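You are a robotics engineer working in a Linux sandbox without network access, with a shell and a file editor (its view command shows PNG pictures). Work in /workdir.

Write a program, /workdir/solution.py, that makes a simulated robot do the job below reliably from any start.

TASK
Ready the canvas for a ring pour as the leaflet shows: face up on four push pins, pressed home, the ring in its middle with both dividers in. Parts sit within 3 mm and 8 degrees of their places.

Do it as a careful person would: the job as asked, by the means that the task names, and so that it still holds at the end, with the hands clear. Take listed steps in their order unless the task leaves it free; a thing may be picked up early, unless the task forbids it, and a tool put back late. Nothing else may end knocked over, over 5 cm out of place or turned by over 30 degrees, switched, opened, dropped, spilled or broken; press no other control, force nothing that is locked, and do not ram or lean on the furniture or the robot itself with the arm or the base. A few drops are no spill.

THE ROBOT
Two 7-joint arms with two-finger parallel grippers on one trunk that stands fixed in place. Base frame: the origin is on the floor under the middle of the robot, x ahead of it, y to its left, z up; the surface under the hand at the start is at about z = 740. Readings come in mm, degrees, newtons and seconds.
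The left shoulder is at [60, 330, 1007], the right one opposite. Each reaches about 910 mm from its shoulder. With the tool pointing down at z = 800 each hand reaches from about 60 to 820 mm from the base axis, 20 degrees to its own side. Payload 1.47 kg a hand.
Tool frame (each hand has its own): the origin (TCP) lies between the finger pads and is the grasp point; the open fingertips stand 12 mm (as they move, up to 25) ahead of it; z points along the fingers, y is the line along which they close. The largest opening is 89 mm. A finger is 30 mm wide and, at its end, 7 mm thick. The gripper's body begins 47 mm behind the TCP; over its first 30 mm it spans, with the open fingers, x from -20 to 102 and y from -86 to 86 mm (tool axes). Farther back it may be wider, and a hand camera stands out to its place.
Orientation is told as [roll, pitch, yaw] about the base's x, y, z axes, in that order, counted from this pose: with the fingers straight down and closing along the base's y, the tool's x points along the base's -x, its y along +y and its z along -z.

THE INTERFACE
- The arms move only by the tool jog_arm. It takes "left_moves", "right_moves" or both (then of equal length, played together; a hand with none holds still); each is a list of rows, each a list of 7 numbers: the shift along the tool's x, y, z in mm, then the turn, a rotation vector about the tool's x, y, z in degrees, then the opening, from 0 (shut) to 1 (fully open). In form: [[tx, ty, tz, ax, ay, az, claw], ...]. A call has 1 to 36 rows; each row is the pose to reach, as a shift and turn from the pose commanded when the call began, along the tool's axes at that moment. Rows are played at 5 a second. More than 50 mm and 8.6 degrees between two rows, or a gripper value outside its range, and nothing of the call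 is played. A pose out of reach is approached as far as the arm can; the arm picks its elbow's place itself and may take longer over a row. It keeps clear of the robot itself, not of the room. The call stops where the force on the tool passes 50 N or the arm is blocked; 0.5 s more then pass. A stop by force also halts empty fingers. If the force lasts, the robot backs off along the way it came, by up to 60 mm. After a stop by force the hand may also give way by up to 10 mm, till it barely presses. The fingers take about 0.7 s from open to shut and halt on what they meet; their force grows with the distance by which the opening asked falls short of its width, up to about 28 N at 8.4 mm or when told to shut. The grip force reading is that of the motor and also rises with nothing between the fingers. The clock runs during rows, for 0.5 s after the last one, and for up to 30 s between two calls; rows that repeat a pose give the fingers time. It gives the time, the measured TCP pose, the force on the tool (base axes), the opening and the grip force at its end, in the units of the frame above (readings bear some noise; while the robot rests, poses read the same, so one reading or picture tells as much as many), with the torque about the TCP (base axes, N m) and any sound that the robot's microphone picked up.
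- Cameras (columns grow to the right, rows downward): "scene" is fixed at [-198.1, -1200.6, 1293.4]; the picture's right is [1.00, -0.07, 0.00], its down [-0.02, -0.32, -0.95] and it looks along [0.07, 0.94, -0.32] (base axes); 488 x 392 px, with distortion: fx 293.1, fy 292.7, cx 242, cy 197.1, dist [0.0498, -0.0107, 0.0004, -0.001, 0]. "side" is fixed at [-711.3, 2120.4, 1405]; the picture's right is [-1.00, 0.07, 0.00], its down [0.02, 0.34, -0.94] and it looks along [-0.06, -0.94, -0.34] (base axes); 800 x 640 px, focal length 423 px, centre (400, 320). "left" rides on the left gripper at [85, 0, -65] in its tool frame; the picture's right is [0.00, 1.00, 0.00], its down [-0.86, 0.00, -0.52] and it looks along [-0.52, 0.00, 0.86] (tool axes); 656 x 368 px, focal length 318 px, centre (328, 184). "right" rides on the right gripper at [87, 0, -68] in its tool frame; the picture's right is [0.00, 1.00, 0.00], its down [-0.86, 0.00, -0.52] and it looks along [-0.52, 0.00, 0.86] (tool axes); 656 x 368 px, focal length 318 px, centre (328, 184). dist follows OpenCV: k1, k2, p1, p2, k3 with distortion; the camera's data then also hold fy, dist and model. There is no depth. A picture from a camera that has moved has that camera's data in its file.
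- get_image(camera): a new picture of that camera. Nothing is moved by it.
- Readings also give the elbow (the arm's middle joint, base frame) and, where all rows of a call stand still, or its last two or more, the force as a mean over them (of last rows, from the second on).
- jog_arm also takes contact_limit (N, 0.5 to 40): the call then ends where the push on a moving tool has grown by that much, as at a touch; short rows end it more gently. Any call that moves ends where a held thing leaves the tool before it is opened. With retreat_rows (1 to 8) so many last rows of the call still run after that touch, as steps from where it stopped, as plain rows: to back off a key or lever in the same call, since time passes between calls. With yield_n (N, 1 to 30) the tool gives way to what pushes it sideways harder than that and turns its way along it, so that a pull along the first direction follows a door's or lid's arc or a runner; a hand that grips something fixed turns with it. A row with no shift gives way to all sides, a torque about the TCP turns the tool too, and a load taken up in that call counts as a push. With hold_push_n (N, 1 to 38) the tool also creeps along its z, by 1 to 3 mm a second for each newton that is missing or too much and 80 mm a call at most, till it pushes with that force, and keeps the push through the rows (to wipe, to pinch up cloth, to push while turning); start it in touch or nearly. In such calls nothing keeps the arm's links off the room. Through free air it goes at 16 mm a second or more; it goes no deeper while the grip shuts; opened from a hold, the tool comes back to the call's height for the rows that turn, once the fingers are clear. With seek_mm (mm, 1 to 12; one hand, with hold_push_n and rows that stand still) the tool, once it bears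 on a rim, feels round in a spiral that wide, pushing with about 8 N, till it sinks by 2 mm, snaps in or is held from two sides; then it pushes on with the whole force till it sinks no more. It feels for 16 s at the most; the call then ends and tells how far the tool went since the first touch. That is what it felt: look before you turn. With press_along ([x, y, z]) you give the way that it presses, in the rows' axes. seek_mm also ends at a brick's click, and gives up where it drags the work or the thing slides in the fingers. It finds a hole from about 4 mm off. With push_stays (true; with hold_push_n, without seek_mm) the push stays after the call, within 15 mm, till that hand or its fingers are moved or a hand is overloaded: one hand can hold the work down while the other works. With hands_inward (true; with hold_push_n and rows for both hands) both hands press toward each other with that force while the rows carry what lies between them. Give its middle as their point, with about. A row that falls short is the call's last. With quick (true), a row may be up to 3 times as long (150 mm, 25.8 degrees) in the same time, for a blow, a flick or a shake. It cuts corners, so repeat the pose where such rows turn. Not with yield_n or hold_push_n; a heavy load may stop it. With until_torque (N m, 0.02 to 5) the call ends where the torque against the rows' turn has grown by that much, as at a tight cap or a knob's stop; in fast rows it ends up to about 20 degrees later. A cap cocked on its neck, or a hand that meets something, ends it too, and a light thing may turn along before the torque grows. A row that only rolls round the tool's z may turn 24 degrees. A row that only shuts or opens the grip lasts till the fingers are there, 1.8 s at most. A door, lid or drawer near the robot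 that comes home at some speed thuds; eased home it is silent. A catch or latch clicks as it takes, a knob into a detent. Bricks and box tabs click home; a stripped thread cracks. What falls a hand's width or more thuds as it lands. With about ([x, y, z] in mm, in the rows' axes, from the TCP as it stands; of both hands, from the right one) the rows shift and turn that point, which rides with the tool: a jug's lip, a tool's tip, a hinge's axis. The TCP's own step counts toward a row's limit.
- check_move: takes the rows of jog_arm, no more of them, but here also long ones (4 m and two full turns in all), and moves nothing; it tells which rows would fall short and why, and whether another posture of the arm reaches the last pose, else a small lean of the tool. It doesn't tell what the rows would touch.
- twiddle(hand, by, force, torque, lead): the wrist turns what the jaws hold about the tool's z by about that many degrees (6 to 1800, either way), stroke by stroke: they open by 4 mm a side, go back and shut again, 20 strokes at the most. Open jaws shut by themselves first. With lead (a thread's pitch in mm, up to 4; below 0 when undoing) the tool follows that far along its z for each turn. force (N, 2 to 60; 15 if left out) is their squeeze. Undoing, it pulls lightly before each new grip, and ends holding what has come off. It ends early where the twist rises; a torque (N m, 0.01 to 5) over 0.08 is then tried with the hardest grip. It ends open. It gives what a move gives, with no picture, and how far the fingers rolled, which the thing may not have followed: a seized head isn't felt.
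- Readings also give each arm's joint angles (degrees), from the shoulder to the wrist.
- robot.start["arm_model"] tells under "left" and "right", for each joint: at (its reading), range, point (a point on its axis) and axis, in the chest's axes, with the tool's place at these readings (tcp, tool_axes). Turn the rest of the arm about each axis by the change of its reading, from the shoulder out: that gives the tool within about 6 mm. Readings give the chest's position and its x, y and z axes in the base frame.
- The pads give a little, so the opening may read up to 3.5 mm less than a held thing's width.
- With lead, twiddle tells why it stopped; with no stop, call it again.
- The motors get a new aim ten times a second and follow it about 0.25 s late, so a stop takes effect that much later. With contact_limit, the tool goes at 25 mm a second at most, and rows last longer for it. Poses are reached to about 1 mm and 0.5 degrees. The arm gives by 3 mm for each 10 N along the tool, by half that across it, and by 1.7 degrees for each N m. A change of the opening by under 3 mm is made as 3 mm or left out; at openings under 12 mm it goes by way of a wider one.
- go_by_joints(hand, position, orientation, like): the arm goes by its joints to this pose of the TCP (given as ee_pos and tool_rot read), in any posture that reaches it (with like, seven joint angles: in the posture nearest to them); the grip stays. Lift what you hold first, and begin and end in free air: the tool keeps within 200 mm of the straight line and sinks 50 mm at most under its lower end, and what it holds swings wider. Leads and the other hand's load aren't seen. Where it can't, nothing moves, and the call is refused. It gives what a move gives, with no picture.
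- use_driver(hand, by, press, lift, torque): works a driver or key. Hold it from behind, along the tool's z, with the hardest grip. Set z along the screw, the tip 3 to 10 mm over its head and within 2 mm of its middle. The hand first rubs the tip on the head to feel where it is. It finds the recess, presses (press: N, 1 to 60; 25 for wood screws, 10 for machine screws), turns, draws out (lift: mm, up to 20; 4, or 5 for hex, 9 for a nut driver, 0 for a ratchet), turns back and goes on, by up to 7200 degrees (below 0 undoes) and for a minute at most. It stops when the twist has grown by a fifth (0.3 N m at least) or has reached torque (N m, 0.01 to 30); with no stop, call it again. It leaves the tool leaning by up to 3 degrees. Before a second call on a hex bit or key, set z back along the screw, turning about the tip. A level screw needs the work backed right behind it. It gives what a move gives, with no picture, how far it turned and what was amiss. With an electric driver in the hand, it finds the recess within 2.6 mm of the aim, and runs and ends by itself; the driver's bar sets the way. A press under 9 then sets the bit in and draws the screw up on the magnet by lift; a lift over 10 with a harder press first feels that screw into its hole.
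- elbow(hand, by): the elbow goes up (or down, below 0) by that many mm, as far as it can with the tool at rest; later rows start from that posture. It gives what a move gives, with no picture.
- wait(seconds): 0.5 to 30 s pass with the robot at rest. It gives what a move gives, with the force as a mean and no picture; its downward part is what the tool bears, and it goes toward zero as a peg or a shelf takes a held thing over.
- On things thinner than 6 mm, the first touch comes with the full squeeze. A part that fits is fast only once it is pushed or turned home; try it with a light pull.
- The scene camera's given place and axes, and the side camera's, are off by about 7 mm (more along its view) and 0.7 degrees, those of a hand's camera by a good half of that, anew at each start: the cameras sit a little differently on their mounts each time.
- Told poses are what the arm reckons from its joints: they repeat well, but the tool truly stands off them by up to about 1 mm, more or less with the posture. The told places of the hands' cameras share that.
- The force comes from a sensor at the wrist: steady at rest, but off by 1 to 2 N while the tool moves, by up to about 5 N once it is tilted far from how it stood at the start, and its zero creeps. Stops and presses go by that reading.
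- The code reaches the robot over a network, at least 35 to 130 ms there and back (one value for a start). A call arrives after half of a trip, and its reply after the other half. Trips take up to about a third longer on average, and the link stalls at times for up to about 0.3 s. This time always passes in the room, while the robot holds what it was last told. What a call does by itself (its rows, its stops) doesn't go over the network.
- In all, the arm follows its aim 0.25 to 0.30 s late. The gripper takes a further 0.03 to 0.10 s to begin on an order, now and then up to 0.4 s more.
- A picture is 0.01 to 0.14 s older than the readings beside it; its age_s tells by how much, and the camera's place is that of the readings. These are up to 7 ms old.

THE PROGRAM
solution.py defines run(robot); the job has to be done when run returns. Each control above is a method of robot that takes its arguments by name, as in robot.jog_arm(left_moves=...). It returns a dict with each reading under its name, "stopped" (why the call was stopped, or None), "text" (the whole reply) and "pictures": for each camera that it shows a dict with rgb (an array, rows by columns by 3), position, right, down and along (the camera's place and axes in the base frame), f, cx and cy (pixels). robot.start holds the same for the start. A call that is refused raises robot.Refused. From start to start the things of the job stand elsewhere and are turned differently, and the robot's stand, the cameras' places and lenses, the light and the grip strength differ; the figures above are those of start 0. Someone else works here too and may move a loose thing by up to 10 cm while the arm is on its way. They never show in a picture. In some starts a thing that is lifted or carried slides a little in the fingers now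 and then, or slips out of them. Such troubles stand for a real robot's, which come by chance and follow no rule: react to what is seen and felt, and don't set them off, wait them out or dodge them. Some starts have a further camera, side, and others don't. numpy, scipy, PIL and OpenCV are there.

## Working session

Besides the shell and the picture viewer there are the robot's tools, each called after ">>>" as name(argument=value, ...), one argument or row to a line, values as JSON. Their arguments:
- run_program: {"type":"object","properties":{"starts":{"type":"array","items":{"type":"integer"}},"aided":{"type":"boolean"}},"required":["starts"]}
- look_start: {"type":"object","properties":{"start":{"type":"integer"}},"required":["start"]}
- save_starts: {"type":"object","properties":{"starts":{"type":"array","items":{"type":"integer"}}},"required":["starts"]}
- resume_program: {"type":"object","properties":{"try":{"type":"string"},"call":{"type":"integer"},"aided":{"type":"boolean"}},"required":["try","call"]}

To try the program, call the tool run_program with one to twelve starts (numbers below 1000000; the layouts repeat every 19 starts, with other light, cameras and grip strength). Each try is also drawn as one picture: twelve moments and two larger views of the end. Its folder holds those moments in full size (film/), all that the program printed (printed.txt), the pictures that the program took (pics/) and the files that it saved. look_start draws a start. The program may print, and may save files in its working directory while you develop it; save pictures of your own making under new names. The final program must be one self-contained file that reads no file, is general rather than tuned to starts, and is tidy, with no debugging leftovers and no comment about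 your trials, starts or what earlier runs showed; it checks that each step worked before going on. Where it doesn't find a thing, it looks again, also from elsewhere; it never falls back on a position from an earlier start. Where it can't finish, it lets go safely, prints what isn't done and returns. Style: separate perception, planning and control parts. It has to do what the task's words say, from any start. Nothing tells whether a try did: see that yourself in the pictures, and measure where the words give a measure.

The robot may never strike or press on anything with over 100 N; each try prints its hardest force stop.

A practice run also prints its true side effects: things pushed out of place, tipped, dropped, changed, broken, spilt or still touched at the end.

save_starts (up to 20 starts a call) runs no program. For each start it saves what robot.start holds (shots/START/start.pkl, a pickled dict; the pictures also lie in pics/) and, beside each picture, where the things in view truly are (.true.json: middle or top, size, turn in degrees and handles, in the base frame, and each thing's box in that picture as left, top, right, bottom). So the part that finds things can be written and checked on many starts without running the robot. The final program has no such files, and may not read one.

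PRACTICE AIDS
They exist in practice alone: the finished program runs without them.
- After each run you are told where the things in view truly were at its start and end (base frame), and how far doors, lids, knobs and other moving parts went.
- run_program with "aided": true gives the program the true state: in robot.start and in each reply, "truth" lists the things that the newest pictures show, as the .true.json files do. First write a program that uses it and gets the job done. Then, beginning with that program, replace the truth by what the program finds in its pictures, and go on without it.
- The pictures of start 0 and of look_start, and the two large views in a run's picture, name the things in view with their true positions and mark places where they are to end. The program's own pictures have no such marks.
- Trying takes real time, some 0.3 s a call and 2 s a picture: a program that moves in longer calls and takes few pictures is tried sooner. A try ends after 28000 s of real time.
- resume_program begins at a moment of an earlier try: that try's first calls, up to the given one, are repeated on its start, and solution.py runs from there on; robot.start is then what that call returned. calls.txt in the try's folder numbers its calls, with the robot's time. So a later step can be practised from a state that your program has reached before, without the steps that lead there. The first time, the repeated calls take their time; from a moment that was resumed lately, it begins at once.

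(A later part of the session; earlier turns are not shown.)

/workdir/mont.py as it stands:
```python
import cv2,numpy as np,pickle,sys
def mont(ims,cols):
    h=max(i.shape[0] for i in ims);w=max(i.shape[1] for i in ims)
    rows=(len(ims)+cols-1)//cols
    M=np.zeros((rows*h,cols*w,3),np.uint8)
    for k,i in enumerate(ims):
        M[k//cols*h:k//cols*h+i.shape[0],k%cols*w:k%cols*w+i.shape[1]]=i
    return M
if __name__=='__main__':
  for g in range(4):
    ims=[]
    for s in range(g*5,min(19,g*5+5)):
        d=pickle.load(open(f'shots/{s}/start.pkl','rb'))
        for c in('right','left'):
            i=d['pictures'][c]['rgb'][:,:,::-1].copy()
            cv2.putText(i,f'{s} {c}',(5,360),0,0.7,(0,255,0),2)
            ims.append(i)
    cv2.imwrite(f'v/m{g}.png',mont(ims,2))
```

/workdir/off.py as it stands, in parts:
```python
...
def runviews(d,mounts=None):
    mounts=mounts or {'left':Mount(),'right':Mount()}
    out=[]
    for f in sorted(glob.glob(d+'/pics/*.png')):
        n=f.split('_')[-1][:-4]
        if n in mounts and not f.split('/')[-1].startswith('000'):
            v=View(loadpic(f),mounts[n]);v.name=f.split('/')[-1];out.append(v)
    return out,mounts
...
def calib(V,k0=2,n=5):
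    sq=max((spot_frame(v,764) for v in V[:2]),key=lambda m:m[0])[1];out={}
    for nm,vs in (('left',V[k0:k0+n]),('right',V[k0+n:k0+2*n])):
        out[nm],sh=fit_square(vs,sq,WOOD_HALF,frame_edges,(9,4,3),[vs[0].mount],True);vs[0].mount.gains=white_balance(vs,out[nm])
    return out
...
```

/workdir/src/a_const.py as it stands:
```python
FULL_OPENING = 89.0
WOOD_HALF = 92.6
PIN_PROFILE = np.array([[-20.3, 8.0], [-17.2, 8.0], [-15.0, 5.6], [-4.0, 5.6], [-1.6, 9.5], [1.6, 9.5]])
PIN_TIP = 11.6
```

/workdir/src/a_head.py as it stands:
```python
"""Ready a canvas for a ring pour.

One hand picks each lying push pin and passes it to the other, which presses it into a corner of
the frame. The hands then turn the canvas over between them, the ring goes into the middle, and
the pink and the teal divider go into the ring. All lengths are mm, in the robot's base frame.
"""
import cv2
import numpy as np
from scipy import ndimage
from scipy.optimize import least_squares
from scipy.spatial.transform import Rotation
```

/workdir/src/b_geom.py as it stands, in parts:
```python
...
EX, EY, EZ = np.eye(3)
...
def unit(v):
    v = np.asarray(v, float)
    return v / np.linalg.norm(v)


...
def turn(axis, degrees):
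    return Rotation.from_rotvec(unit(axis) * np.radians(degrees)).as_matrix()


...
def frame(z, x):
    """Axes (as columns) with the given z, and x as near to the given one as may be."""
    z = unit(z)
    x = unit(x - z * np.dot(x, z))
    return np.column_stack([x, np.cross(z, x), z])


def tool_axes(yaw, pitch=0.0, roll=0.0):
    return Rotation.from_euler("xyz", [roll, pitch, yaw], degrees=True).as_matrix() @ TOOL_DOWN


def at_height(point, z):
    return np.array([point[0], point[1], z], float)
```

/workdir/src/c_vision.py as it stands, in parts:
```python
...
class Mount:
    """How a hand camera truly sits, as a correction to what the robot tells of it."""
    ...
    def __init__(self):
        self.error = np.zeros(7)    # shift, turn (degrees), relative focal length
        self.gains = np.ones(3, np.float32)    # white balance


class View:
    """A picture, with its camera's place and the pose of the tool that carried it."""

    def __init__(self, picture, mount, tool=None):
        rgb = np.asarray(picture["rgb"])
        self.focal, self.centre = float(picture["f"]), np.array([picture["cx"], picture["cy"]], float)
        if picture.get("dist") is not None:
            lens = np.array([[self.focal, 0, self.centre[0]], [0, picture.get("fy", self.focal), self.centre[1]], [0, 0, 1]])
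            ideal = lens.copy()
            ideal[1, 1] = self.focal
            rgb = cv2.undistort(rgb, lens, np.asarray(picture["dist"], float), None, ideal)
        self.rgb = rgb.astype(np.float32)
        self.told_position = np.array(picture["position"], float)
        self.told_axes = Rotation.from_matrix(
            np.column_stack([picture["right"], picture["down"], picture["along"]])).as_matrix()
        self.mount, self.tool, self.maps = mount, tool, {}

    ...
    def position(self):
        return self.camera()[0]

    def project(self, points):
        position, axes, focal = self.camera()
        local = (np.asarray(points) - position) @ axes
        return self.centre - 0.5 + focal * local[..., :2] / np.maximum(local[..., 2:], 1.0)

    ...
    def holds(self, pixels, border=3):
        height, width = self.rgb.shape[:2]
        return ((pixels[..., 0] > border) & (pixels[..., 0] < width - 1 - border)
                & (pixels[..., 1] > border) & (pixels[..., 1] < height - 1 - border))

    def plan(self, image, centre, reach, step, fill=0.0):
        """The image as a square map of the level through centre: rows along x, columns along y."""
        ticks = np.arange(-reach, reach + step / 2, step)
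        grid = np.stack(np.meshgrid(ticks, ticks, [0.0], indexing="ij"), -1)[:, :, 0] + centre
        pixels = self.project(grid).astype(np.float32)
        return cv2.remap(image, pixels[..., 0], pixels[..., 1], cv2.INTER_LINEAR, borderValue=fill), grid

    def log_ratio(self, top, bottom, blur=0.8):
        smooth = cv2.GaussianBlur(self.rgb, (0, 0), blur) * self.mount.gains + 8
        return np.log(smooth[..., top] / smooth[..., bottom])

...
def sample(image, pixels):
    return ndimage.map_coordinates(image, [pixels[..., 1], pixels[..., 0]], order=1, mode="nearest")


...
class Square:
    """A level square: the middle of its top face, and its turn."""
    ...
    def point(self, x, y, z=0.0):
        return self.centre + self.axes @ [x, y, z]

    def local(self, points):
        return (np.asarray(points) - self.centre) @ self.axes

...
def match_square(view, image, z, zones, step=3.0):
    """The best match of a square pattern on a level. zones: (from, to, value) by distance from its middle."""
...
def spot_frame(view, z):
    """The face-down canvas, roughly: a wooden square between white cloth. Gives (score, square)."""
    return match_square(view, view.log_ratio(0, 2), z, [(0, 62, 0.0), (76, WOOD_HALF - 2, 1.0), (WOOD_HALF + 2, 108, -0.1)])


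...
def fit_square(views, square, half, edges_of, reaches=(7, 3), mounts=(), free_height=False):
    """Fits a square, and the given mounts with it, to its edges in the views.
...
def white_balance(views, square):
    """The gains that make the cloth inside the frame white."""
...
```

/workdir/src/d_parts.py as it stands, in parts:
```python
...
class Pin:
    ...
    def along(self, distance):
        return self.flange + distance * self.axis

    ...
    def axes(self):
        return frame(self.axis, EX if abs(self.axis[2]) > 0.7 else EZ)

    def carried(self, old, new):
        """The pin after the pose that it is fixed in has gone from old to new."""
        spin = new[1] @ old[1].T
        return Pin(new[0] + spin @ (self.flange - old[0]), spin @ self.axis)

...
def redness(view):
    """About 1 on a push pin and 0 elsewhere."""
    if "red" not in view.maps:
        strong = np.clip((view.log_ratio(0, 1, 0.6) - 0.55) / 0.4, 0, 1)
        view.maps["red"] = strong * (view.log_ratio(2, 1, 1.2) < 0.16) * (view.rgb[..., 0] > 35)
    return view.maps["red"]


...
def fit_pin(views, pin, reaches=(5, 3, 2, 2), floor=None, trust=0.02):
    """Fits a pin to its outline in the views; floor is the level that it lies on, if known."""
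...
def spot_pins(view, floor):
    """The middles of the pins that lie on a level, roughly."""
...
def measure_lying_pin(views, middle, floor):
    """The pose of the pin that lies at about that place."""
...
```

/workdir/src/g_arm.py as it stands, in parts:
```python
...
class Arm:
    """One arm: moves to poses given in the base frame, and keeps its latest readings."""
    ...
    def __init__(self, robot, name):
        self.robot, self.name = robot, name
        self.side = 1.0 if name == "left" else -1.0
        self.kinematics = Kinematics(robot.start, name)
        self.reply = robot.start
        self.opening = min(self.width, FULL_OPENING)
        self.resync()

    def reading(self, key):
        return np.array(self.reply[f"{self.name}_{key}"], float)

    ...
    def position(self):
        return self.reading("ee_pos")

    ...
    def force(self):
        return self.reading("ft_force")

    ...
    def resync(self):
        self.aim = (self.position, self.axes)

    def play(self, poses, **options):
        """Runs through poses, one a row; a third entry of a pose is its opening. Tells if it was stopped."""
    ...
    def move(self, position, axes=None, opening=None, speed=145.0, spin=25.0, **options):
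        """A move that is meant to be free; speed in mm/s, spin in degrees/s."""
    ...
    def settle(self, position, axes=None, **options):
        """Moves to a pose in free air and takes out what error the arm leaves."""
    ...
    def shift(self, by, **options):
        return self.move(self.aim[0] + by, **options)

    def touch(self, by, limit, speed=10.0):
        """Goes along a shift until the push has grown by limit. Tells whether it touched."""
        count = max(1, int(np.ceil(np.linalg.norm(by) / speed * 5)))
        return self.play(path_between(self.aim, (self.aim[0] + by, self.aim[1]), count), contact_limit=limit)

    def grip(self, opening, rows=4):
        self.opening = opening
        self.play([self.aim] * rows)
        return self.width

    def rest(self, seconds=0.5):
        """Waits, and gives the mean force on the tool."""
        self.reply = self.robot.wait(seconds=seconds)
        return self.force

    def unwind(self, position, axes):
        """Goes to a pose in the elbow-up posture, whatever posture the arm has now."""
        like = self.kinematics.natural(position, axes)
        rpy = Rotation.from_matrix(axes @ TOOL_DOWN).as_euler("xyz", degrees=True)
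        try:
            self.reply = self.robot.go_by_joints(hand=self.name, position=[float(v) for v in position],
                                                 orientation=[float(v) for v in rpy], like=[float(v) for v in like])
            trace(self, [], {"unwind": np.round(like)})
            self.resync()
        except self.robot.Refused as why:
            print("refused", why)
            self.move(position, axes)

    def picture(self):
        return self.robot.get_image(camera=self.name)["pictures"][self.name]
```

View /workdir/v/a.png

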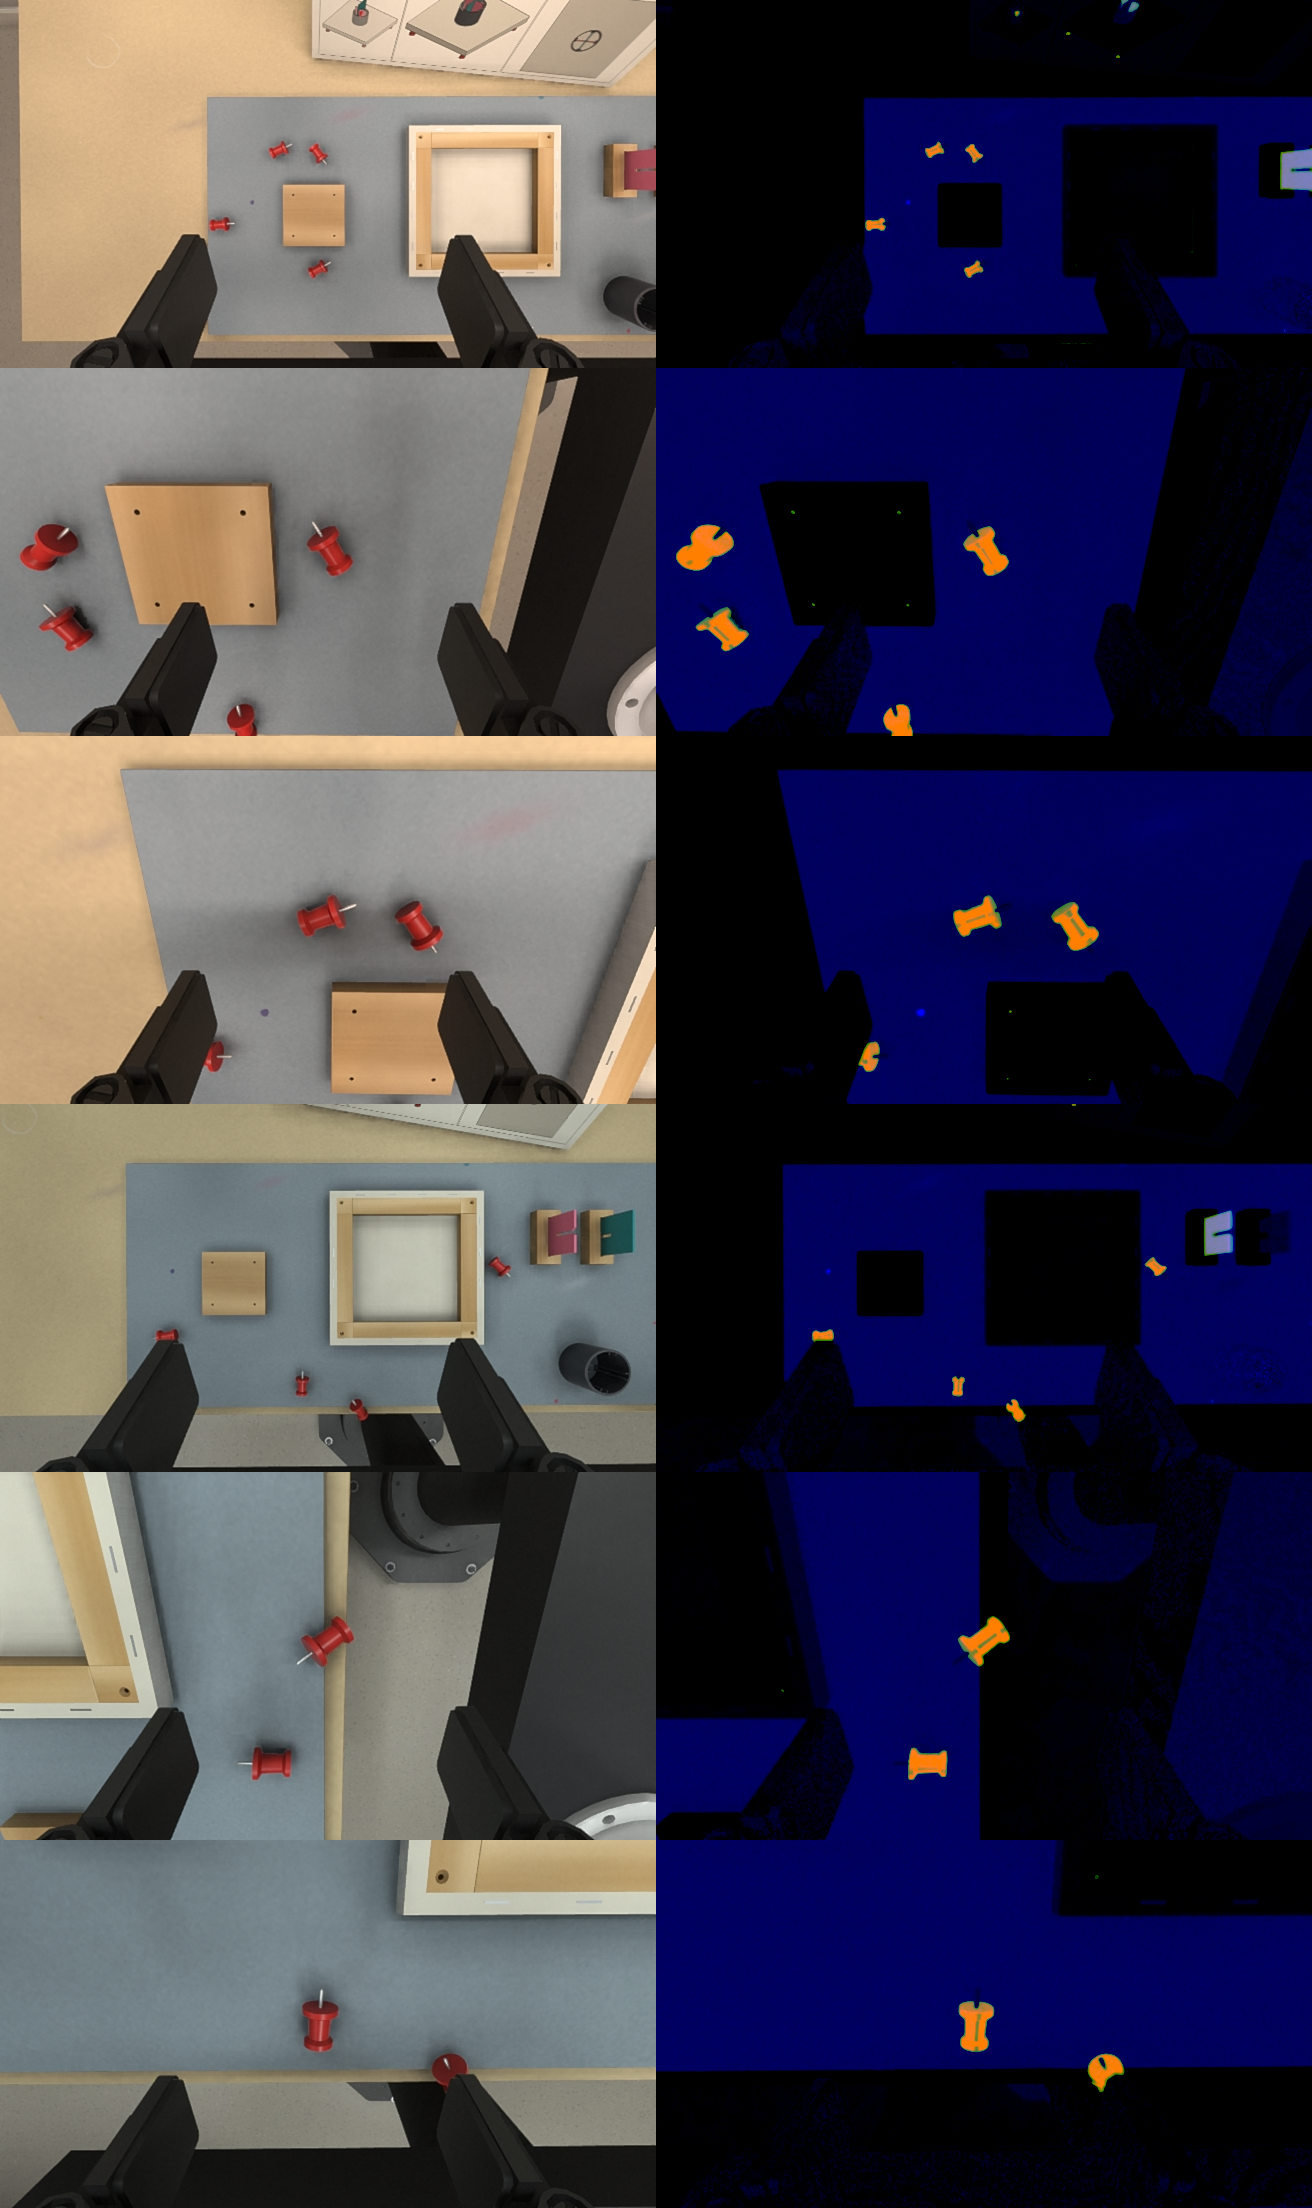

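```bash
cd /workdir && python - <<'E'
s=open('src/d_parts.py').read()
old=s[s.index("        strong = np.clip((view.log_ratio(0, 1, 0.6)"):s.index("    return view.maps[\"red\"]")]
s=s.replace(old,"""        view.maps["red"] = np.clip((view.log_ratio(0, 1, 0.6) - 0.28) / 0.3, 0, 1)
""")
open('src/d_parts.py','w').write(s)
E
cat > t5.py <<'E'
from off import *
ims=[]
for s in (0,1,11,14):
    V,M=runviews(f'runs/005_start{s}');sq=calib(V)
    for nm,vs in (('left',V[2:7]),('right',V[7:12])):
        q=sq[nm];o=''
        for sx,sy in ((1,1),(1,-1),(-1,1),(-1,-1)):
            acc=[]
            for v in vs:
                t=np.arange(-10,10.01,.2);g=np.stack(np.meshgrid(t,t,[0.],indexing='ij'),-1)[:,:,0]+[sx*87.5,sy*87.5,0]
                px=v.project(g@q.axes.T+q.centre)
                im=np.stack([sample(v.rgb[...,c],px) for c in range(3)],-1)
                if v.holds(px).all() and np.median(im)>0.5*np.median(v.grey): acc.append(im/np.median(im))
            m=np.mean(acc,0);gm=m.mean(2)
            d=np.clip(np.median(gm[25:75,25:75])*0.75-gm,0,None);d[:25]=d[75:]=0;d[:,:25]=d[:,75:]=0
            c=np.array(ndimage.center_of_mass(d**2))*.2-10+[sx*87.5,sy*87.5]
            o+=f' {c} n{len(acc)}'
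            ims.append(np.clip(m[:,:,::-1]*150,0,255).astype(np.uint8))
        print(s,nm,o)
    # block
    v=V[0];q=sq['left']
    sc,b=match_square(v,-v.log_ratio(2,1),762,[(0,42,1.0),(50,70,0.0)])
    print('block',sc,q.local(b.centre),b.yaw,q.yaw)
    pl,grid=v.plan(v.log_ratio(2,1),at_height(b.centre,762),70,0.5)
    m=pl<0;xs=grid[m]; print(q.local(xs).min(0),q.local(xs).max(0))
    pl,grid=v.plan(v.log_ratio(2,1),at_height(q.centre,746),450,1.0,-1.)
    lab,n=ndimage.label(pl>0.03);k=np.argmax(np.bincount(lab.ravel())[1:])+1;xs=q.local(grid[lab==k]);print('board',np.percentile(xs,[0.1,99.9],axis=0))
cv2.imwrite('v/a.png',cv2.resize(mont(ims,8),None,fx=1.5,fy=1.5))
E
python t5.py
```

```text
0 left  [85.62 86.02] n5 [ 85.65 -86.12] n5 [-86.2   85.98] n5 [-86.07 -86.22] n5
0 right  [85.48 85.7 ] n5 [ 85.55 -85.86] n5 [-86.14  85.83] n5 [-85.74 -86.06] n5
block 0.9786896109580994 [-20.8  230.92  -2.2 ] 0.0 -0.3525423827089532
[-63.64 187.19  -2.2 ] [ 22.36 272.94  -2.2 ]
board [[-190.46 -248.28  -18.2 ]
 [ 143.23  379.84  -18.2 ]]
1 left  [85.59 86.22] n5 [ 85.5 -86.3] n5 [-86.26  86.26] n5 [-86.19 -86.24] n5
1 right  [85.62 86.08] n5 [ 85.68 -86.35] n5 [-86.52  86.12] n5 [-86.49 -86.37] n5
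block 0.9812944531440735 [-21.47 226.89  -2.01] 0.0 -0.8034782618051732
[-64.17 184.88  -2.01] [ 21.02 271.59  -2.01]
board [[-190.39 -347.06  -18.01]
 [ 141.64  378.59  -18.01]]
11 left  [85.89 86.35] n5 [ 85.91 -86.13] n5 [-86.42  86.13] n5 [-86.02 -86.34] n5
11 right  [85.63 86.02] n5 [ 85.77 -86.16] n5 [-86.29  86.05] n5 [-85.49 -86.11] n5
block 0.9788879156112671 [-18.97 232.13  -2.4 ] 0.0 -0.4351119042583501
[-62.55 187.49  -2.4 ] [ 25.99 275.23  -2.4 ]
board [[-189.67  -89.29  -18.4 ]
 [ 144.71  378.78  -18.4 ]]
14 left  [85.61 86.03] n5 [ 85.47 -85.97] n5 [-86.51  85.92] n5 [-86.04 -85.9 ] n5
14 right  [85.44 86.03] n5 [ 85.6  -86.03] n5 [-86.38  85.97] n5 [-85.94 -85.92] n5
block 0.9794460535049438 [-22.38 229.76  -2.16] 0.0 0.23754676399384847
[-66.76 187.66  -2.16] [ 22.56 272.92  -2.16]
board [[-261.   -177.53  -18.16]
 [ 142.68  378.65  -18.16]]
```

View /workdir/v/a.png

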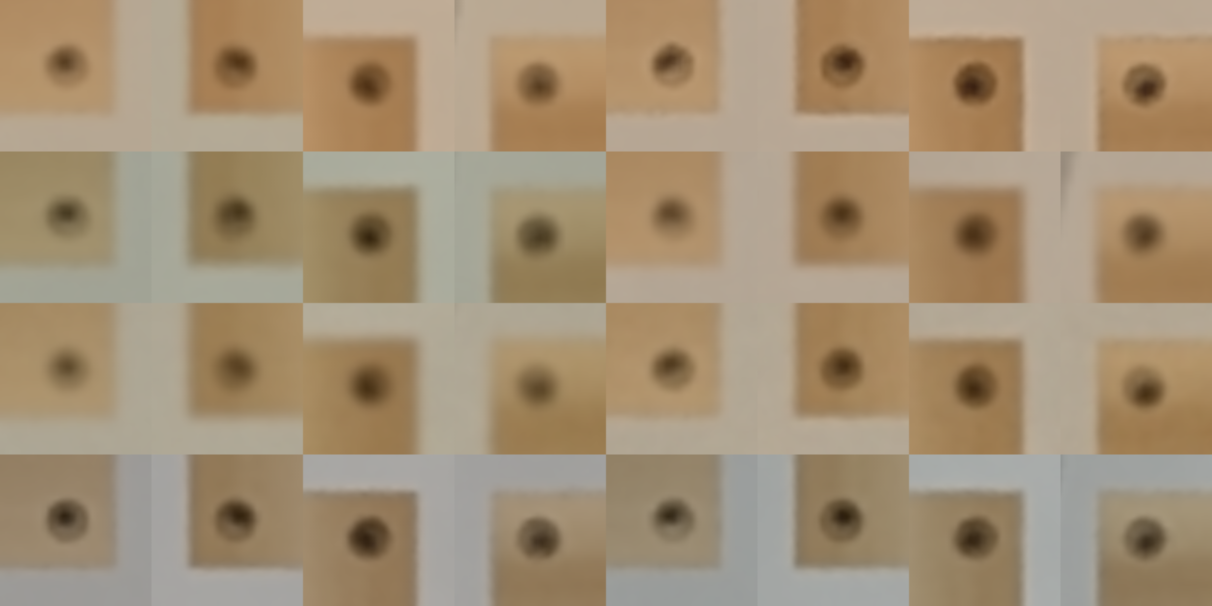

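```bash
cd /workdir && cat > src/z_trace.py <<'E'
import pickle
np.set_printoptions(suppress=True, linewidth=200, precision=2)
_T = open('trace.txt', 'w')
def log(*a):
    print(*a, file=_T, flush=True)
def trace(arm, rows, options):
    r = arm.reply
    extra = [l for l in r['text'].split('\n') if not l.startswith(('left', 'right', 'chest', 'time_s'))]
    log(f"  [{r['time_s']:.1f}] {arm.name[0]} n{len(rows)} {options or ''} at", r[arm.name + '_ee_pos'], r[arm.name + '_tool_rot'], 'F', r[arm.name + '_ft_force'], 'T', r[arm.name + '_wrist_torque'],
          'w', r[arm.name + '_grip_width'], r[arm.name + '_grasp_force'], 'q', [int(v) for v in r[arm.name + '_joint angles']], ' | '.join(extra))
def truth(robot, name, cam='scene'):
    r = robot.get_image(camera=cam)
    for t in r.get('truth', []):
        if name in t['name']: log('   TRUTH', t['name'], t['centre'], t['yaw'], t['tilt'], t['foot_top_z'])
E
python - <<'E'
s=open('src/g_arm.py').read()
s=s.replace("""        self.reply = robot.start
""","""        self.reply = robot.start
        self.mount = Mount()
        self.offset = np.zeros(3)    # where this arm reckons things to be, less where they are
""")
s=s.replace("""return self.reading("ee_pos")""","""return self.reading("ee_pos") - self.offset""")
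s=s.replace("position=[float(v) for v in position],","position=[float(v) for v in position + self.offset],")
s=s.replace("""    def picture(self):
        return self.robot.get_image(camera=self.name)["pictures"][self.name]
""","""    def view(self):
        picture = self.robot.get_image(camera=self.name)["pictures"][self.name]
        return View(picture, self.mount, self.offset)

    def look(self, target, distance, axes):
        \"\"\"Points the hand's camera at a place and takes a picture.\"\"\"
        self.move(*camera_pose(target, distance, axes))
        self.play([self.aim] * 2)
        return self.view()

    @property
    def pose(self):
        return self.position, self.axes
""")
s=s.replace("""        self.reply = self.robot.wait(seconds=seconds)
""","""        self.reply = self.robot.wait(seconds=seconds)
        trace(self, [], {"rest": seconds})
""")
s=s.replace('print("refused", why)','log("refused", why)')
open('src/g_arm.py','w').write(s)
s=open('src/c_vision.py').read()
s=s.replace('''"""A picture, with its camera's place and the pose of the tool that carried it."""''','''"""A picture, with its camera's place."""''')
s=s.replace("def __init__(self, picture, mount, tool=None):","def __init__(self, picture, mount, offset=0.0):")
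s=s.replace('self.told_position = np.array(picture["position"], float)','self.told_position = np.array(picture["position"], float) - offset')
s=s.replace("self.mount, self.tool, self.maps = mount, tool, {}","self.mount, self.maps = mount, {}")
open('src/c_vision.py','w').write(s)
E
cat >> src/a_const.py <<'E'
HOLE_HALF = 86.3
CAMERA_PLACE = np.array([86.0, 0.0, -66.5])
CAMERA_SIGHT = np.array([-0.517, 0.0, 0.856])
E
cat > src/f_plan.py <<'E'
# ======================================================================================
# Planning
# ======================================================================================

def camera_pose(target, distance, axes):
    """The tool pose at which the hand's camera looks straight at the target."""
    return np.asarray(target) - axes @ (CAMERA_PLACE + distance * CAMERA_SIGHT), axes


E
cat > mk.sh <<'E'
#!/bin/bash
cat src/a_head.py src/a_const.py src/b_geom.py src/c_vision.py src/d_parts.py src/e_kin.py src/f_plan.py src/g_arm.py src/z_trace.py "$@" > solution.py
python -c "import ast;ast.parse(open('solution.py').read())"
E
cat > x0.py <<'E'
def setup(robot):
    L,R=Arm(robot,'left'),Arm(robot,'right')
    for a in (L,R): a.move(at_height(a.position,1100))
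    home={a:camera_pose([450,a.side*200,750],430,tool_axes(180,31)) for a in (L,R)}
    for a in (L,R): a.unwind(*home[a])
    over=[a.view() for a in (L,R)]
    sq=max((spot_frame(v,764) for v in over),key=lambda m:m[0])[1]
    own={}
    for a,o in ((R,L),(L,R)):
        o.move([330,o.side*380,1080])
        vs=[a.look(sq.centre,d,tool_axes(yaw*a.side,pitch,roll*a.side)) for yaw,pitch,roll,d in [(25,10,0,290),(90,0,0,290),(180,31,0,270),(270,10,0,290),(180,20,25,270)]]
        own[a],share=fit_square(vs,sq,WOOD_HALF,frame_edges,(9,4,3),[a.mount],True)
        a.mount.gains=white_balance(vs,own[a])
        log(a.name,own[a].centre,own[a].yaw,share,a.mount.error)
        a.move(*home[a])
    canvas=Square(at_height((own[L].centre+own[R].centre)/2,764),(own[L].yaw+own[R].yaw)/2)
    for a in (L,R):
        a.offset=own[a].centre-canvas.centre; a.resync()
    pickle.dump([(a.offset,a.mount.error,a.mount.gains) for a in (L,R)]+[canvas.centre,canvas.yaw],open('cal.pkl','wb'))
    return L,R,canvas
E
cat > x1.py <<'E'
def run(robot):
    L,R,canvas=setup(robot)
    v=L.view()
    spots=spot_pins(v,746);log('spots',spots)
    # fingertip reach
    P=canvas.point(-140,60)
    L.move(at_height(P,800),tool_axes(180))
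    for w in (0,19,30,45,60,70,89):
        L.move(at_height(P,780),opening=w);L.grip(w)
        L.touch([0,0,-30],4,speed=5);L.rest();log('REACH',w,L.width,L.position[2]-746,L.force)
    L.move(at_height(P,900))
    spots.sort(key=lambda p:p[0])
    vs=[L.look(spots[0],165,tool_axes(y,10)) for y in (90,180)]
    pin=measure_lying_pin(vs,spots[0],746);log('pin',pin.flange,pin.axis,pin.support,pin.seen)
    d=unit(at_height(pin.axis,0))
    ax=frame(-EZ,d)
    g=at_height(pin.flange+10.5*d,746+25+1.5)
    L.move(g+[0,0,45],ax,opening=30);L.settle(g+[0,0,25]);L.view()
    L.touch(g-L.aim[0],6,speed=20)
    L.grip(0,6);pose=L.pose
    L.shift([0,0,60],speed=60)
    pin=pin.carried(pose,L.pose)
    v=L.view();p2=fit_pin([v],pin);log('in hand',(p2.flange-pin.flange)@L.axes,p2.axis@L.axes,pin.axis@L.axes,p2.support,p2.seen)
    pin=p2;pose=L.pose
    # handover
    H=canvas.point(0,0,85);A=unit([0,1,-1])
    loc=(pin.flange-pose[0])@pose[1];la=pin.axis@pose[1]
    ax=frame(A,unit([0,-1,-1]))@frame(la,EZ).T
    L.move(H-ax@loc+[0,0,60],ax);L.settle(H-ax@loc)
    pin=pin.carried(pose,L.pose)
    rax=frame(A,unit([0,-1,-1]))
    R.move(pin.along(-20.3-25-40)+[0,-30,60],rax,opening=30);R.settle(pin.along(-20.3-25-20))
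    vs=[L.view(),R.view()]
    p2=fit_pin(vs,pin);log('both',(p2.flange-pin.flange)@L.axes,p2.axis,pin.axis,p2.support,p2.seen);pin=p2
    R.settle(pin.along(-20.3-25-5),frame(pin.axis,rax[:,0]))
    R.touch(pin.along(-20.3-25+13)-R.aim[0],5,speed=15)
    R.view();R.grip(0,6);L.rest();R.rest()
    L.grip(32,5);L.view();R.view()
    pose=R.pose
    L.shift(-45*L.axes[:,2],speed=60)
    vs=[L.view(),R.view()]
    p2=fit_pin(vs,pin);log('taken',(p2.flange-pin.flange)@R.axes,p2.axis@R.axes,(p2.tip-R.position)@R.axes,p2.support,p2.seen);pin=p2
    L.shift([0,120,80])
    pose=R.pose
    loc=(pin.tip-pose[0])@pose[1];la=pin.axis@pose[1]
    ax=frame(-EZ,[0,-1,0])@frame(la,EX).T
    hole=canvas.point(HOLE_HALF,HOLE_HALF)
    R.move(hole-ax@loc+[0,0,40],ax);R.settle(hole-ax@loc+[0,0,4])
    pin=pin.carried(pose,R.pose)
    vs=[L.look(hole+[0,0,10],130,tool_axes(-90+180,0,0)@turn(EY,0)) if False else R.view()]
    p2=fit_pin(vs,pin);log('over hole',p2.flange-pin.flange,p2.axis,p2.tip-hole,p2.support,p2.seen)
    R.rest()
    for k in range(10):
        R.play([(R.aim[0]-[0,0,1.0*j],R.aim[1]) for j in (1,2)]);R.rest();log('  depth',764-(R.position+R.axes@loc)[2],R.force)
        if k in(3,6):R.view()
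        if R.force[2]>30:break
    R.view();truth(robot,'pin','right')
    R.grip(30,5);R.shift([0,0,50],speed=60);R.view();truth(robot,'pin','right')
E
./mk.sh x0.py x1.py
```

```text
(no output)
```

>>> run_program(
  starts=[0],
  aided=true,
)

```text
start 0: the program ran to its end; ended at 244 s after 154 calls; force stops 0; side effects: none; picture: runs/006_start0/film.png
truly, at the start (base frame, mm): primed canvas middle [422.0, -10.0, 755.0], turned -90.0 degrees; pouring ring middle [287.0, -213.0, 769.0], turned 61.0 degrees; pink divider middle [463.0, -200.0, 776.0], turned 0.0 degrees; teal divider middle [463.0, -270.0, 776.0], turned 0.0 degrees; push pin middle [330.0, 211.0, 755.0], turned -171.0 degrees; push pin middle [494.0, 264.0, 755.0], turned 45.0 degrees; push pin middle [484.0, 211.0, 755.0], turned -32.0 degrees; push pin middle [390.0, 345.0, 755.0], turned 27.0 degrees; canvas work board middle [400.0, -10.0, 751.0], turned -90.0 degrees; leaflet middle [697.0, 4.0, 873.0], turned -96.0 degrees
truly, at the end (base frame, mm): primed canvas middle [424.0, -9.0, 755.0], turned -90.0 degrees; pouring ring middle [287.0, -213.0, 769.0], turned 61.0 degrees; pink divider middle [463.0, -200.0, 776.0], turned 0.0 degrees; teal divider middle [463.0, -270.0, 776.0], turned 0.0 degrees; push pin middle [511.0, 77.0, 774.0], turned 79.0 degrees; push pin middle [494.0, 264.0, 755.0], turned 45.0 degrees; push pin middle [484.0, 211.0, 755.0], turned -32.0 degrees; canvas work board middle [400.0, -10.0, 751.0], turned -90.0 degrees; leaflet middle [697.0, 4.0, 873.0], turned -96.0 degrees; mounting panel middle [665.0, -10.0, 444.0], turned -90.0 degrees
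```

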